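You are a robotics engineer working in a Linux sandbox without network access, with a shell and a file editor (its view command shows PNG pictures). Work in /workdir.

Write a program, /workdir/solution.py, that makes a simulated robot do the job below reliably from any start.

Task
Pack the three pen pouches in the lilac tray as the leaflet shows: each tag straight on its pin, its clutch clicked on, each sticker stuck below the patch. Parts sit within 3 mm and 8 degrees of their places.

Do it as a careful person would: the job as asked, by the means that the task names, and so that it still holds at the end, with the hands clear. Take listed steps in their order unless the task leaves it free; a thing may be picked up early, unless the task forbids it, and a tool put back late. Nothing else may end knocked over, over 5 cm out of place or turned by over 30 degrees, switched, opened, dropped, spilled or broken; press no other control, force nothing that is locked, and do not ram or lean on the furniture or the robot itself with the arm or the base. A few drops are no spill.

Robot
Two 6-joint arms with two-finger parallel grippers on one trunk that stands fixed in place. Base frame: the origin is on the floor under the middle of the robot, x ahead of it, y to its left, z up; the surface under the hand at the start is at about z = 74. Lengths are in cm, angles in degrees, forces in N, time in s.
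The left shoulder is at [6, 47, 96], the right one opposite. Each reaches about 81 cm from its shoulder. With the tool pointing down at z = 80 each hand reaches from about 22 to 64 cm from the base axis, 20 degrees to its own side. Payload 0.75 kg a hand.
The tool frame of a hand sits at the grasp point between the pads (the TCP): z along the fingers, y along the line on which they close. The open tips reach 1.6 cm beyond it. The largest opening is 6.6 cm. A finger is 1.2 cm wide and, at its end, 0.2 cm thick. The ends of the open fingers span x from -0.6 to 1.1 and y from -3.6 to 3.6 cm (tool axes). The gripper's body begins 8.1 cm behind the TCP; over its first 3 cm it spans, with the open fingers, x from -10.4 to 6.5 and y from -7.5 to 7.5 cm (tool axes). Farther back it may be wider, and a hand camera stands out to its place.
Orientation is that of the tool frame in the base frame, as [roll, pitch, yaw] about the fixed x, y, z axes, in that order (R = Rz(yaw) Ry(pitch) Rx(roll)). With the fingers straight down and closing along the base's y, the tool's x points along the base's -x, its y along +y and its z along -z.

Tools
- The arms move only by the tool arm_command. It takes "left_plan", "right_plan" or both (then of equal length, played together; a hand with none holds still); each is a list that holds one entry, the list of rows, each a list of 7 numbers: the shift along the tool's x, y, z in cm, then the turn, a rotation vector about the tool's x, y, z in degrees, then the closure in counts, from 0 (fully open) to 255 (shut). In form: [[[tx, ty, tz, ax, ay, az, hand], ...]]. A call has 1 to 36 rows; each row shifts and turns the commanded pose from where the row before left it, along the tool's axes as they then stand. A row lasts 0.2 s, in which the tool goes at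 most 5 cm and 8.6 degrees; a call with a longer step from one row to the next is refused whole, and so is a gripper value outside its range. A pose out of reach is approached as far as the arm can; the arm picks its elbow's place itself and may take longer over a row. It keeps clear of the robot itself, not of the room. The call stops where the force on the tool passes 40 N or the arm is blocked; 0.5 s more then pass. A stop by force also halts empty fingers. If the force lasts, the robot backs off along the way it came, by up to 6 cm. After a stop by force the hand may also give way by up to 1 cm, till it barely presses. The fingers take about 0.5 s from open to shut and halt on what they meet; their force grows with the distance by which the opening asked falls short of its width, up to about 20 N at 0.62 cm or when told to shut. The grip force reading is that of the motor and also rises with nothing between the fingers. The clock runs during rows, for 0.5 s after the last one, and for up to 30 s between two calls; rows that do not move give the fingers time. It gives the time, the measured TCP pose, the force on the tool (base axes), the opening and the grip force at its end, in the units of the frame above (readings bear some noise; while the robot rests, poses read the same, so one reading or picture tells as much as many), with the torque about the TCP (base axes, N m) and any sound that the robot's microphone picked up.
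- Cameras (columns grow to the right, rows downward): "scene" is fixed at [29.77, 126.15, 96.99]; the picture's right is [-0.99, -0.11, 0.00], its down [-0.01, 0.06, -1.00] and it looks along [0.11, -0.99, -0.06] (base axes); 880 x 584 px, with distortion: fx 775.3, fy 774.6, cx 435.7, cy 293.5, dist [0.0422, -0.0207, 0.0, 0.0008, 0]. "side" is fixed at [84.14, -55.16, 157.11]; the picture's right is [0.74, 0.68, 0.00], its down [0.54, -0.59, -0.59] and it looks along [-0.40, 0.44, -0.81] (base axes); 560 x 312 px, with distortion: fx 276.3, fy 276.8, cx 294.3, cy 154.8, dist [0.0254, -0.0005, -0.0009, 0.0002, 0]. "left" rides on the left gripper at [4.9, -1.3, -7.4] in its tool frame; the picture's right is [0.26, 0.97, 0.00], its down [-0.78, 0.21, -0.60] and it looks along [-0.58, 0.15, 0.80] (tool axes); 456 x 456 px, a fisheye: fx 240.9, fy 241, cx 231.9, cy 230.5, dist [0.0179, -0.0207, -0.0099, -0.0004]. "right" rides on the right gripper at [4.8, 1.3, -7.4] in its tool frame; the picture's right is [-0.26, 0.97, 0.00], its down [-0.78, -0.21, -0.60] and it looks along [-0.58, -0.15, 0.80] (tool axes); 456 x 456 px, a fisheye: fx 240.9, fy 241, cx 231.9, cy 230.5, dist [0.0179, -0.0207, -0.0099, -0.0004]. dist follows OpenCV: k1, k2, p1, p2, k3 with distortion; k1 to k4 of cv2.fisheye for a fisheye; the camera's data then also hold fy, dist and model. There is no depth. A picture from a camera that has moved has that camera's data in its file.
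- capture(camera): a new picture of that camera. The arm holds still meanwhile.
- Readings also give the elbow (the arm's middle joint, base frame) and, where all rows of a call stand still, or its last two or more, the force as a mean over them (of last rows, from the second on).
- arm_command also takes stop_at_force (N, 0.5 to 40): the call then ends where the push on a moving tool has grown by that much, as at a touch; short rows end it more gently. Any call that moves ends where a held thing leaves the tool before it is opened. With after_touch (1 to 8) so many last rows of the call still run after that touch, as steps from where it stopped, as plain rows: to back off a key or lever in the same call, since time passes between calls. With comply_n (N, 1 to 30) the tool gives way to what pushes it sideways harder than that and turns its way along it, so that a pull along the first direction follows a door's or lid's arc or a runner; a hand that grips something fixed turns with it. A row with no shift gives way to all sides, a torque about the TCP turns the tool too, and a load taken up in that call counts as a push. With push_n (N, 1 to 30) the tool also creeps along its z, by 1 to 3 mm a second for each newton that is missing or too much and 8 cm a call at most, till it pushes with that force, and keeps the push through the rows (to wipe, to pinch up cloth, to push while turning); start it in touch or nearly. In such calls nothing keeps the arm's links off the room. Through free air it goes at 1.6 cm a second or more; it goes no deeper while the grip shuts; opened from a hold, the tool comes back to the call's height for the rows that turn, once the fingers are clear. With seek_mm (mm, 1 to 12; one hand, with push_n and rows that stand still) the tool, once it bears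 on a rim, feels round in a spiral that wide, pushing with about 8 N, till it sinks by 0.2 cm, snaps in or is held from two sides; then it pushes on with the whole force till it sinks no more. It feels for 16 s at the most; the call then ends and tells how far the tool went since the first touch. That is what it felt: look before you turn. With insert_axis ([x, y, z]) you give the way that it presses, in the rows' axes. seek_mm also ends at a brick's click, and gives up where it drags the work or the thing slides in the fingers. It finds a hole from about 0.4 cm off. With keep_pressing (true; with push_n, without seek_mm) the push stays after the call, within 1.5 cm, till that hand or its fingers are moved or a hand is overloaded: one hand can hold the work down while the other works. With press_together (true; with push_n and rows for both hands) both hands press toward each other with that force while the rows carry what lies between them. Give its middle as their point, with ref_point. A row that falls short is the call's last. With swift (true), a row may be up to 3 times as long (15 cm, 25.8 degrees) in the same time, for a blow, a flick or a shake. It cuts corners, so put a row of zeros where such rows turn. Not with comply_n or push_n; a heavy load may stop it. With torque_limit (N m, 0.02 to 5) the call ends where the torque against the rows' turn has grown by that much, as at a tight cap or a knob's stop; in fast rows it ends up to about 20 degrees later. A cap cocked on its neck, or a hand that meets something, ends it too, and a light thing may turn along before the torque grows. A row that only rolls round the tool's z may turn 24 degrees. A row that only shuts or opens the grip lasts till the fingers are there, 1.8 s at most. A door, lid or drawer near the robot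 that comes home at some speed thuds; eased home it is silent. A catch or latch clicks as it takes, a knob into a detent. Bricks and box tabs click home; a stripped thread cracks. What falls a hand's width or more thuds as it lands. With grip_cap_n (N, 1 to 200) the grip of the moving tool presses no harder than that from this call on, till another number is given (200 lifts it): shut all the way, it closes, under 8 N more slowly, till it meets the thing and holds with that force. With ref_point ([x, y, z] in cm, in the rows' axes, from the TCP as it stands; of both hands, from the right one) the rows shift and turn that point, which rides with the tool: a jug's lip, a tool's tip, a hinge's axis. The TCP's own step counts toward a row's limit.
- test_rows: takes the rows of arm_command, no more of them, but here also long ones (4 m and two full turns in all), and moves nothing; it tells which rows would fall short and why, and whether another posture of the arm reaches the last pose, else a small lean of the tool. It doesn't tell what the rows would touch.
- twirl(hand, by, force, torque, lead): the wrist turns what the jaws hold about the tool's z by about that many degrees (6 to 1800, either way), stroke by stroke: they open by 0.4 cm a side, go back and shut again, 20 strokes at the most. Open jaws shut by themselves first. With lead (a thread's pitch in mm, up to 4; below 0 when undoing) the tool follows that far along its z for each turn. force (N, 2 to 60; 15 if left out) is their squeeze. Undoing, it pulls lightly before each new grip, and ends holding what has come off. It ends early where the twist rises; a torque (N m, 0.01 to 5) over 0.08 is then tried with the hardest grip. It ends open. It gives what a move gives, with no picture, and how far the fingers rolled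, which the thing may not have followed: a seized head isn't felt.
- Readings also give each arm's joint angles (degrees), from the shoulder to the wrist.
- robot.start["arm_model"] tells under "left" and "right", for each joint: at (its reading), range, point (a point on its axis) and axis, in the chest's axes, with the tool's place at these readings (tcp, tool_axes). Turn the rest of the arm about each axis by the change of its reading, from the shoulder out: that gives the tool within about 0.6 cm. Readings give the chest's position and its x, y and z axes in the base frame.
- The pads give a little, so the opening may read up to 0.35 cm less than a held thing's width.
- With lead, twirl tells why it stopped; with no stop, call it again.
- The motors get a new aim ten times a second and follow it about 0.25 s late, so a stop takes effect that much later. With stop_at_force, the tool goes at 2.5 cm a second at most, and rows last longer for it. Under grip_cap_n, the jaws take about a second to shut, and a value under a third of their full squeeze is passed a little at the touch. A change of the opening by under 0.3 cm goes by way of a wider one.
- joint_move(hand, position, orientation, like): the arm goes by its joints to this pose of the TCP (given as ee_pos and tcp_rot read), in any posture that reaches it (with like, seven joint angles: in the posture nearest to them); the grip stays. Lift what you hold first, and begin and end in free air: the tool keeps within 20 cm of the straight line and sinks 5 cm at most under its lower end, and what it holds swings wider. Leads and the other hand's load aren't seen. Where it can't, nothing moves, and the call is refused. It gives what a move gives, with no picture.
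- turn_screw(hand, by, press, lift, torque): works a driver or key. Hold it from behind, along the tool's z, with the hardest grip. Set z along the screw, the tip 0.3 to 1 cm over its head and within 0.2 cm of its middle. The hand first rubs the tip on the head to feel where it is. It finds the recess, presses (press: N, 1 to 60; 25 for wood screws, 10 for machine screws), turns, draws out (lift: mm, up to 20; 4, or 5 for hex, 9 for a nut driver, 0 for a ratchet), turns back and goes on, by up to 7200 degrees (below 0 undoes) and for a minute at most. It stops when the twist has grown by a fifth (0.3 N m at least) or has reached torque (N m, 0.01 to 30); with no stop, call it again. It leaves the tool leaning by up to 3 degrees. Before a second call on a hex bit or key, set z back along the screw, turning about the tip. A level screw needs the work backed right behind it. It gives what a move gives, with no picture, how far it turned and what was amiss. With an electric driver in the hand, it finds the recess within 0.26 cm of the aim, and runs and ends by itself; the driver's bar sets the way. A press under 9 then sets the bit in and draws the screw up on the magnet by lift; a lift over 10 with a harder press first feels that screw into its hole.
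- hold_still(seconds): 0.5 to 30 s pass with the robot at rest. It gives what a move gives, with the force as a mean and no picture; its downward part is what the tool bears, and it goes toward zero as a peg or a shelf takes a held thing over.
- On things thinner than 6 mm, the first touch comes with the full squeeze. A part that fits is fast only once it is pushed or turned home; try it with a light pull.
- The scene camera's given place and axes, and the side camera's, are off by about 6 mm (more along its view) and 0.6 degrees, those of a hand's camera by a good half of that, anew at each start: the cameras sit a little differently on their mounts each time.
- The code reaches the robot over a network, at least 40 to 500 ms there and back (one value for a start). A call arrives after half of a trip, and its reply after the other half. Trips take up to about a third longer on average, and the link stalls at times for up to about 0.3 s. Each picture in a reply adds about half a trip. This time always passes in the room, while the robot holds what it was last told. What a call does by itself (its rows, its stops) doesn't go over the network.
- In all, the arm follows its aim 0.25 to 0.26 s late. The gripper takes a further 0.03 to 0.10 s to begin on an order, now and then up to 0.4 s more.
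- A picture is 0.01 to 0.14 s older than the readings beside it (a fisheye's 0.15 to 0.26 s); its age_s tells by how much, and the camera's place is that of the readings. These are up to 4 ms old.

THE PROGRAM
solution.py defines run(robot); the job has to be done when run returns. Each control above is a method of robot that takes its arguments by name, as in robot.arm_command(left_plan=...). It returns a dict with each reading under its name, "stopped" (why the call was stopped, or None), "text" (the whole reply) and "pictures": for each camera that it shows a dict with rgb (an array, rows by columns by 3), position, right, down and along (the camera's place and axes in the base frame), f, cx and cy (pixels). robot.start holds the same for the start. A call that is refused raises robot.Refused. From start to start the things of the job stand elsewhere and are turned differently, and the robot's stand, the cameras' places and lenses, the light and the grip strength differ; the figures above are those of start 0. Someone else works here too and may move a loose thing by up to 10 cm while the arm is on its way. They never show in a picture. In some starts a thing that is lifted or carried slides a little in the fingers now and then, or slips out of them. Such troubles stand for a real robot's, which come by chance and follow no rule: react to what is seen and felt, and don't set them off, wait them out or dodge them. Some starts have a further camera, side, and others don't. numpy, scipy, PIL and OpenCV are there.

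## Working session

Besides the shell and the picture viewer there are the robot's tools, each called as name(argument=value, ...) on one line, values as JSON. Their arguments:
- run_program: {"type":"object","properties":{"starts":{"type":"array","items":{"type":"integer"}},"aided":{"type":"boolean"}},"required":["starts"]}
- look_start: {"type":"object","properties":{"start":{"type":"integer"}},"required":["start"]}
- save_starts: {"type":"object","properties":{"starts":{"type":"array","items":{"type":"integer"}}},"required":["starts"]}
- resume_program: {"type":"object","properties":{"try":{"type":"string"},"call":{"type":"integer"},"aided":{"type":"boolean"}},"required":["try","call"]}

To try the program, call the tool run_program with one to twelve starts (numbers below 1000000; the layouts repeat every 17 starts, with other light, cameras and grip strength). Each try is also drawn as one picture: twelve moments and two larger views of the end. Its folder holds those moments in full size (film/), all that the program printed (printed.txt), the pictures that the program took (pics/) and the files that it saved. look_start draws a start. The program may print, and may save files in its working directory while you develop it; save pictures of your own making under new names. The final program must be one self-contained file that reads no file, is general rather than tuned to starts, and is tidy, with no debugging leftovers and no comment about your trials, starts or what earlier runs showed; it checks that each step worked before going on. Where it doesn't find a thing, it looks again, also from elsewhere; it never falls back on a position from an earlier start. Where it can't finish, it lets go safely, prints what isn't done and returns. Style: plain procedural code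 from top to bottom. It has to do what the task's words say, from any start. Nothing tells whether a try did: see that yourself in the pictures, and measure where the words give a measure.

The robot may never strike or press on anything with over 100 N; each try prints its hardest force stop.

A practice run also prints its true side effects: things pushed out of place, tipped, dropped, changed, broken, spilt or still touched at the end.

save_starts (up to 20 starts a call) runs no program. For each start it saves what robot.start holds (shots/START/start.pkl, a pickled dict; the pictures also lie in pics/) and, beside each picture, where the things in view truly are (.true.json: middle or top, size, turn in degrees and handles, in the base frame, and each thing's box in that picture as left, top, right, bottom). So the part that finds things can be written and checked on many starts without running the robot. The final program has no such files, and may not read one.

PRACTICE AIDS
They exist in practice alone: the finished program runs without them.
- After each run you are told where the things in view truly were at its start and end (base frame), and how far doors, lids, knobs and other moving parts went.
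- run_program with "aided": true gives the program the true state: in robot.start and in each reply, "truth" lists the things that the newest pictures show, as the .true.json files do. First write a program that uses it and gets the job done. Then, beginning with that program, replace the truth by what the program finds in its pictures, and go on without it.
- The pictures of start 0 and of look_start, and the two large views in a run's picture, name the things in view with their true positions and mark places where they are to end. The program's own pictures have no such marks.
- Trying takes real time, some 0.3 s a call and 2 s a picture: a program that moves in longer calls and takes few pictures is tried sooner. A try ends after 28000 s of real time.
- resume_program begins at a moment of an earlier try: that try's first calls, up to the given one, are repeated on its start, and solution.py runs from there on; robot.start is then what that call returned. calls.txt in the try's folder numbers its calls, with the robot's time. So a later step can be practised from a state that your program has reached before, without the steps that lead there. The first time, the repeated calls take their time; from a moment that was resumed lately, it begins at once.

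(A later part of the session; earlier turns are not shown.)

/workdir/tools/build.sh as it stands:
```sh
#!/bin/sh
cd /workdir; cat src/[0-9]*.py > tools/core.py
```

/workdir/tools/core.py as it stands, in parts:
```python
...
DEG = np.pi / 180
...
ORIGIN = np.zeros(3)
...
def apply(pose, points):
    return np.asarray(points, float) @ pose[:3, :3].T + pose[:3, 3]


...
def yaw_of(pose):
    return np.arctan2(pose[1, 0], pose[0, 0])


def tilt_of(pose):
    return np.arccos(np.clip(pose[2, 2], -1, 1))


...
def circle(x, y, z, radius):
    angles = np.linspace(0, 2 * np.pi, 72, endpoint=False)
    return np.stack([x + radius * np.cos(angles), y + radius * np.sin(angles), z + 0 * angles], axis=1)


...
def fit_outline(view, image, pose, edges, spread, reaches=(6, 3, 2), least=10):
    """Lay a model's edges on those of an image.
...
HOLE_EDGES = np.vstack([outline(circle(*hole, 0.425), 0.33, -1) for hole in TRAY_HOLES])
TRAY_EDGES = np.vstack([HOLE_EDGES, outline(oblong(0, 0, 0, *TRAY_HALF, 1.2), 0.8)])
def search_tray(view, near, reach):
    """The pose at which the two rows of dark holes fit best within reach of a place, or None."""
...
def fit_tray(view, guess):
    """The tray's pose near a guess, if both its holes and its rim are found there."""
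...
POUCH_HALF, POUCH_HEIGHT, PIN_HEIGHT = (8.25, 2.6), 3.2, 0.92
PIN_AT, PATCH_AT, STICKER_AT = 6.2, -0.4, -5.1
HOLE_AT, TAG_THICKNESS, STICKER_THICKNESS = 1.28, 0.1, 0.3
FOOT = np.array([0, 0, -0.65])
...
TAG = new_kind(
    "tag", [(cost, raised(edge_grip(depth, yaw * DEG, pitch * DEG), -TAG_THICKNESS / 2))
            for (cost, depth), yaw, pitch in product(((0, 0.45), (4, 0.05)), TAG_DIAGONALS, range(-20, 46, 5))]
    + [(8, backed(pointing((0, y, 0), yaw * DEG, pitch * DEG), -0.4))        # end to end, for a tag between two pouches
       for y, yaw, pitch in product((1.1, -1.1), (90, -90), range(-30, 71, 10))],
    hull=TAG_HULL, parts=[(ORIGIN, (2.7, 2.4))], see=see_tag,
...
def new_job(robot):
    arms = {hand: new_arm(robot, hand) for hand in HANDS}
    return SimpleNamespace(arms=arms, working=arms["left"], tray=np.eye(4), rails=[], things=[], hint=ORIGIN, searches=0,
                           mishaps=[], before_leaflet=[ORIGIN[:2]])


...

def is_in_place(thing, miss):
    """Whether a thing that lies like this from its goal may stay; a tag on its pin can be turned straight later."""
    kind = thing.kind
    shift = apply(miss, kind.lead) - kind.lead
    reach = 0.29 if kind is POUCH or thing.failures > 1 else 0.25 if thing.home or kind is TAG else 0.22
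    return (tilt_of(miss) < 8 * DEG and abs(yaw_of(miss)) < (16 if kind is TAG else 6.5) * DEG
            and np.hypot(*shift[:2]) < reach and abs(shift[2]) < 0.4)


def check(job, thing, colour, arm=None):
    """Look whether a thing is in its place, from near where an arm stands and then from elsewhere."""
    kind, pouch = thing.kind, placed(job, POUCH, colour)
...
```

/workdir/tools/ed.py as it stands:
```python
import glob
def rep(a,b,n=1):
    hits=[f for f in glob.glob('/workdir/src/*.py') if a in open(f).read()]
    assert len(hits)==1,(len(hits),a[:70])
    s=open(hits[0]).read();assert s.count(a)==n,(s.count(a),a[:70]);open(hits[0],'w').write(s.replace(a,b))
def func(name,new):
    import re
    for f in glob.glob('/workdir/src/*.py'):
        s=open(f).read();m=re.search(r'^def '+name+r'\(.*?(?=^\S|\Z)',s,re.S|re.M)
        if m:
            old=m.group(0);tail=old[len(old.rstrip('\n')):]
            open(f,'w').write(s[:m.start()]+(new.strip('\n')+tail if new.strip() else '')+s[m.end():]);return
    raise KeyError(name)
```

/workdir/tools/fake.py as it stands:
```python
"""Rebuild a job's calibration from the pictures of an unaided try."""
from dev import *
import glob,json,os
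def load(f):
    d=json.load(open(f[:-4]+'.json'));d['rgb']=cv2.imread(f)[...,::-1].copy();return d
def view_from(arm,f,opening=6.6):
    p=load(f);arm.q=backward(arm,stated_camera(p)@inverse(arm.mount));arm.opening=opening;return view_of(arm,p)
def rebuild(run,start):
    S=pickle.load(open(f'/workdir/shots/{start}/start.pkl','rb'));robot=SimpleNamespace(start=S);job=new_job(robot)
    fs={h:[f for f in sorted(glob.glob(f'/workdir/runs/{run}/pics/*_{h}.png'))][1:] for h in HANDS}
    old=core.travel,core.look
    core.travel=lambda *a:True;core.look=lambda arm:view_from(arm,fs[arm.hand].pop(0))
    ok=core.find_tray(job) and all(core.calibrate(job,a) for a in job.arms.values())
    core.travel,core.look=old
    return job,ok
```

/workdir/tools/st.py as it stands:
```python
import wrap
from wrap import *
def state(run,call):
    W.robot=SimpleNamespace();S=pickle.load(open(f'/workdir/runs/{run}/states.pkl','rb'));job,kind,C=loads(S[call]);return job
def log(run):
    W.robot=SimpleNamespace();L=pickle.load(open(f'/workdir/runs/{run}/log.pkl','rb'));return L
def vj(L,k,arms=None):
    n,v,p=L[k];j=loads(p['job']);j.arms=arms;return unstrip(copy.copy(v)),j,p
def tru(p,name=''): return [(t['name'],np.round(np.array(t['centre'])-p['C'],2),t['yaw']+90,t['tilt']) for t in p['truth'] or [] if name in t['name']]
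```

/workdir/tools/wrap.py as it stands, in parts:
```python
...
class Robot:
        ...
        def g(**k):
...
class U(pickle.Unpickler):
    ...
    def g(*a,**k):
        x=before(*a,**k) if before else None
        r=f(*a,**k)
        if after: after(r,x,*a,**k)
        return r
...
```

View /workdir/v/a.png

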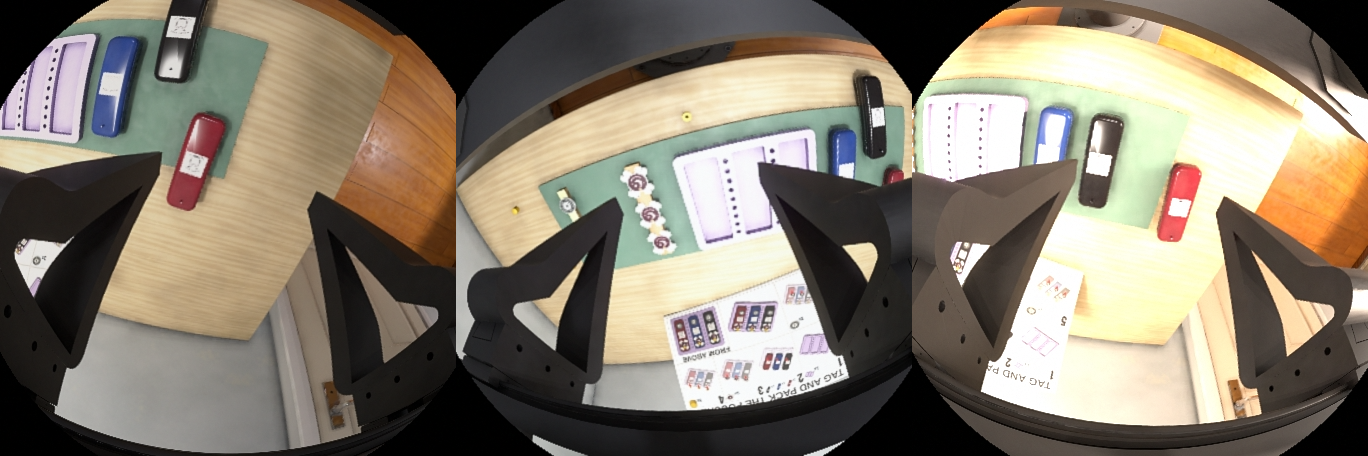

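View /workdir/v/a.png

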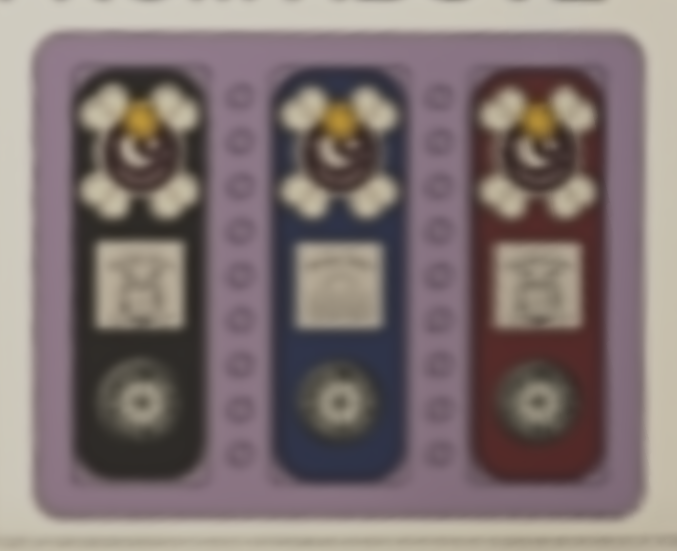

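```bash
cd /workdir/tools; python - <<'E'
import numpy as np,cv2
im=np.load('/tmp/leaf.npy').astype(np.float32);g=im.mean(2);H,W=g.shape
X=lambda i:(i-(H-1)/2)*.04;I=lambda x:x/.04+(H-1)/2;J=lambda y:y/.04+(W-1)/2
def sym(a,x0,y0,mask):
    n=mask.shape[0];best=[]
    for dx in np.arange(-.25,.25,.01):
        for dy in np.arange(-.2,.2,.02):
            p=cv2.getRectSubPix(a,(n,n),(J(y0+dy),I(x0+dx)));best.append((np.mean((p-p[::-1,::-1])[mask]**2),x0+dx,dy))
    return np.round(min(best)[1:],2)
r=np.hypot(*(np.indices((121,121))-60))*.04;c=np.abs(np.indices((121,121))-60).max(0)*.04
for y in (-8,0,8):
    print(y,'hub',sym(g,-5.1,y,r<1.0),'rim',sym(g,-5.1,y,(r>1.4)&(r<2)),'patch',sym(g,-.4,y,(c>1.55)&(c<2.1)),'clutch',sym(im[...,0]-im[...,2]*1.0,6.2,y,r<.9))
    p=g[:,int(J(y))-15:int(J(y))+15].mean(1) if y else im[:,int(J(y))-15:int(J(y))+15,0].mean(1);d=np.gradient(p)
    lo=slice(int(I(-8.6)),int(I(-7.8)));hi=slice(int(I(7.8)),int(I(8.6)));print('  pouch ends',X(lo.start+np.argmin(d[lo])),X(hi.start+np.argmax(d[hi])))
E
```

```text
-8 hub [-5.09 -0.  ] rim [-4.95  0.16] patch [-0.39  0.04] clutch [6.21 0.02]
  pouch ends -8.36 8.36
0 hub [-5.1  -0.06] rim [-4.97  0.08] patch [-0.4  -0.02] clutch [ 6.16 -0.04]
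  pouch ends -8.36 8.36
8 hub [-5.11 -0.14] rim [-4.94  0.04] patch [-0.35 -0.04] clutch [ 6.2 -0.1]
  pouch ends -8.24 8.4
```

```bash
cd /workdir/tools; python - <<'E'
import numpy as np,cv2
im=np.load('/tmp/leaf.npy').astype(np.float32);g=im.mean(2);H,W=g.shape
X=lambda i:(i-(H-1)/2)*.04;I=lambda x:x/.04+(H-1)/2;J=lambda y:y/.04+(W-1)/2
ims=[]
for y in (8,0,-8):
    p=cv2.getRectSubPix(im,(141,141),(J(y),I(-5.1)));p=np.clip((p/110)**.7*255,0,255).astype(np.uint8)[::-1,::-1,::-1];p=cv2.resize(p,None,fx=3,fy=3,interpolation=cv2.INTER_CUBIC).copy()
    cv2.drawMarker(p,(211,211),(0,255,0),cv2.MARKER_CROSS,14,1);cv2.circle(p,(211,211),int(1.7/.04*3),(0,255,0),1);ims.append(p)
    q=cv2.getRectSubPix(g,(21,21),(J(y),I(-5.1)));i,j=np.indices(q.shape)-10;m=np.hypot(i,j)<7
    c=np.linalg.lstsq(np.stack([i*i+j*j,i,j,0*i+1],-1)[m],q[m],rcond=None)[0];print(y,'dark centre',round(-5.1-c[1]/2/c[0]*.04,3),round(-c[2]/2/c[0]*.04,3))
cv2.imwrite('/workdir/v/a.png',np.hstack(ims))
E
python - <<'E'
from st import *
import glob,os
# truth: pin and pouch centre against what the patch says
D=[]
for d in sorted(glob.glob('/workdir/runs/06[79]_*')):
    L=log(os.path.basename(d));T=[t for n,v,p in L[-8:] for t in tru(p)];T={(t[0],round(t[1][1]/4),round(t[1][0]/4)):t for t in T}.values()
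    for P in [t for t in T if 'pouch' in t[0]]:
        for t in T:
            if 'leaflet' not in t[0] and 'pouch' not in t[0] and abs(t[1][1]-P[1][1])<1 and t[1][2]>1.5: D.append((t[0],t[1][0]-P[1][0]))
for n in {d[0] for d in D}: a=[d[1] for d in D if d[0]==n];print(n,len(a),round(np.mean(a),3),round(np.std(a),3))
E
```

```text
8 dark centre -5.071 -0.131
0 dark centre -5.092 -0.065
-8 dark centre -5.054 0.001
small hang tag 72 4.94 0.049
domed sticker 72 -5.129 0.089
pin clutch 72 6.249 0.05
```

View /workdir/v/a.png

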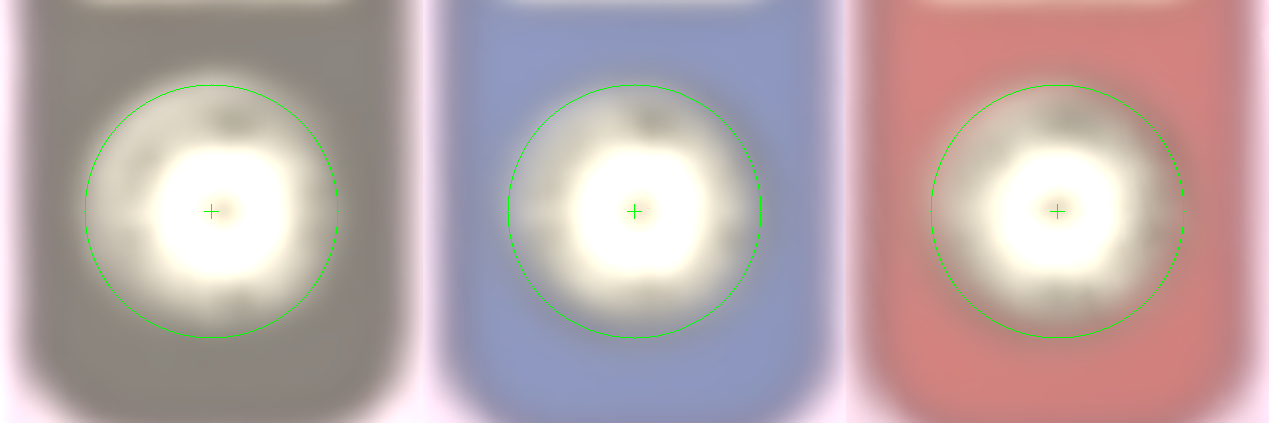

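```bash
cd /workdir; cat > /tmp/e2.py <<'E'
import sys;sys.path.insert(0,'/workdir/tools')
from ed import *
rep('6.2, -0.4, -5.1\n','6.2, -0.4, -5.05\n')
func('is_in_place','''def is_in_place(thing, miss):
    """Whether a thing that lies like this from its goal may stay; a tag on its pin can be turned straight later.

    At first only a part of the allowed 0.3 cm is accepted, as the measurement has errors of its own.
    """
    kind = thing.kind
    shift = apply(miss, kind.lead) - kind.lead
    reach = {"pouch": 0.29, "tag": 0.25, "sticker": 0.2}[kind.name] + 0.02 * thing.failures + 0.03 * bool(thing.home)
    return (tilt_of(miss) < 8 * DEG and abs(yaw_of(miss)) < (16 if kind is TAG else 6.5) * DEG
            and np.hypot(*shift[:2]) < min(reach, 0.29) and abs(shift[2]) < 0.4)
''')
E
python /tmp/e2.py; sh tools/build.sh; cd tools; python - <<'E'
from fake import *
ims=[]
for s in range(70001,70021):
    S=pickle.load(open(f'/workdir/shots/{s}/start.pkl','rb'));job=new_job(SimpleNamespace(start=S));v=job.arms['right'].view
    g=search_tray(v,ORIGIN,18);f=None if g is None else fit_tray(v,g)
    o=''
    if g is not None:
        q=fit_outline(v,v.grey,fit_outline(v,v.grey,g,HOLE_EDGES,[1,1,1,.08,.08,.08],(4,3,2)).pose,TRAY_EDGES,[1,1,1,.08,.08,.08],(4,2,2));rim=slice(len(HOLE_EDGES),None);o=(round(q.seen,2),round(q.share,2),int(q.good[rim].sum()),int(q.visible[rim].sum()))
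    print(s,bool(f),o,end='; ')
    if s in(70005,70015,70013): ims.append(S['pictures']['right']['rgb'])
cv2.imwrite('/workdir/v/a.png',np.hstack(ims)[...,::-1])
E
```

```text
70001 True (np.float64(0.93), np.float64(0.99), 89, 91); 70002 True (np.float64(0.84), np.float64(1.0), 91, 91); 70003 True (np.float64(0.84), np.float64(1.0), 89, 89); 70004 True (np.float64(0.88), np.float64(1.0), 90, 90); 70005 True (np.float64(0.94), np.float64(0.75), 67, 93); 70006 True (np.float64(0.93), np.float64(1.0), 90, 90); 70007 True (np.float64(0.91), np.float64(0.99), 85, 86); 70008 True (np.float64(0.6), np.float64(0.88), 61, 78); 70009 False ; 70010 True (np.float64(0.71), np.float64(1.0), 65, 65); 70011 True (np.float64(0.76), np.float64(1.0), 85, 85); 70012 True (np.float64(0.99), np.float64(0.99), 102, 105); 70013 True (np.float64(0.93), np.float64(0.99), 88, 90); 70014 True (np.float64(0.92), np.float64(1.0), 88, 88); 70015 True (np.float64(0.95), np.float64(0.99), 94, 96); 70016 True (np.float64(0.97), np.float64(1.0), 99, 100); 70017 True (np.float64(0.77), np.float64(1.0), 76, 76); 70018 True (np.float64(0.94), np.float64(1.0), 92, 93); 70019 True (np.float64(0.78), np.float64(0.98), 87, 88); 70020 True (np.float64(0.73), np.float64(0.98), 84, 85); 
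```

View /workdir/v/a.png

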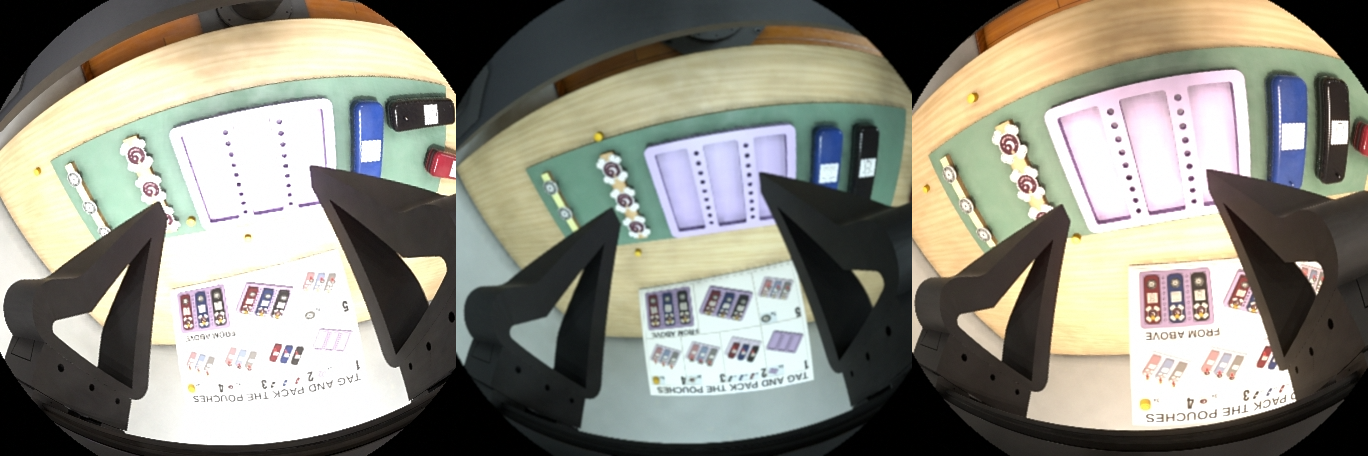

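```bash
cd /workdir; ls; diff solution.py tools/core.py; grep -n "def fit_tray" -A45 tools/core.py
```

```text
pics
runs
shots
solution.py
solution_062.py
solution_070.py
solution_073.py
src
src_056
src_061
src_065
src_070
src_073
start0
tools
v
905c905
< PIN_AT, PATCH_AT, STICKER_AT = 6.2, -0.4, -5.1
---
> PIN_AT, PATCH_AT, STICKER_AT = 6.2, -0.4, -5.05
1923c1923,1926
<     """Whether a thing that lies like this from its goal may stay; a tag on its pin can be turned straight later."""
---
>     """Whether a thing that lies like this from its goal may stay; a tag on its pin can be turned straight later.
> 
>     At first only a part of the allowed 0.3 cm is accepted, as the measurement has errors of its own.
>     """
1926c1929
<     reach = 0.29 if kind is POUCH or thing.failures > 1 else 0.25 if thing.home or kind is TAG else 0.22
---
>     reach = {"pouch": 0.29, "tag": 0.25, "sticker": 0.2}[kind.name] + 0.02 * thing.failures + 0.03 * bool(thing.home)
1928c1931
<             and np.hypot(*shift[:2]) < reach and abs(shift[2]) < 0.4)
---
>             and np.hypot(*shift[:2]) < min(reach, 0.29) and abs(shift[2]) < 0.4)
822:def fit_tray(view, guess):
823-    """The tray's pose near a guess, if both its holes and its rim are found there."""
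824-    spread, fits = [1, 1, 1, 0.08, 0.08, 0.08], []
825-    for slip in (0, *TRAY_SLIPS):
826-        fit = fit_outline(view, view.grey, guess @ frame((slip, 0, 0)), HOLE_EDGES, spread, (4, 3, 2))
827-        fits.append(fit_outline(view, view.grey, fit.pose, TRAY_EDGES, spread, (4, 2, 2)))
828-    fit = max(fits, key=lambda fit: fit.good.sum())
829-    rim = slice(len(HOLE_EDGES), None)
830-    return fit if fit.seen > 0.55 and fit.share > 0.7 and fit.good[rim].sum() > 0.7 * fit.visible[rim].sum() > 20 else None
831-
832-
833-def add_sighting(view, fit):
834-    doubt = 4 * fit.covariance + np.diag([0.03] * 3 + [0.07 * DEG] * 3) ** 2
835-    view.arm.sightings.append((view.q, inverse(view.pose) @ fit.pose, np.linalg.inv(np.linalg.cholesky(doubt))))
836-    refit(view.arm)
837-    view.pose = camera_pose(view.arm, view.q)
838-
839-
840-def refit(arm):
841-    """Choose the arm's errors so that its views agree on where the tray and its own fingertips are."""
842-    def misses(errors):
843-        fingers = ((arm.mount @ twist(errors[MOUNT]) @ arm.tips)[:3, 3] - FINGERTIP) / 0.04
844-        return np.concatenate([errors / ERROR_SPREAD, fingers * arm.fingers_seen]
845-                              + [weight @ six_of(camera_pose(arm, q, errors) @ seen) for q, seen, weight in arm.sightings])
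846-
847-    arm.errors = least_squares(misses, arm.errors, loss="soft_l1", f_scale=2, x_scale=ERROR_SPREAD, max_nfev=15).x
848-    if not arm.fingers_seen:
849-        arm.tips = inverse(arm.mount @ twist(arm.errors[MOUNT])) @ frame(FINGERTIP)
850-
851-
852-def find_tray(job):
853-    """Look over the table till the tray is seen, and put the world's origin on it."""
854-    arm = job.arms["right"]
855-    for place in np.array([(0, 0, 0), (-2, -16, 0), (-2, 14, 0), (6, -8, 0), (-10, 0, 0)]):
856-        travel(job, arm, backed(pointing(place, heading(arm, place) / 2, 25 * DEG), 18))
857-        view = look(arm)
858-        guess = search_tray(view, place, 18)
859-        fit = None if guess is None else fit_tray(view, guess)
860-        if fit:
861-            for each in job.arms.values():
862-                each.base = shifted(each.base, -fit.pose[:3, 3] * (1, 1, 0))
863-            return True
864-    return False
865-
866-
867-def calibrate(job, arm, count=8):
```

```bash
cd /workdir; sh tools/build.sh; cp tools/core.py solution.py; python -c "import ast;ast.parse(open('solution.py').read())"; wc solution.py; grep -n -i "truth\|open(\|pickle\|debug" solution.py | head
```

```text
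  2048  13292 100602 solution.py
```

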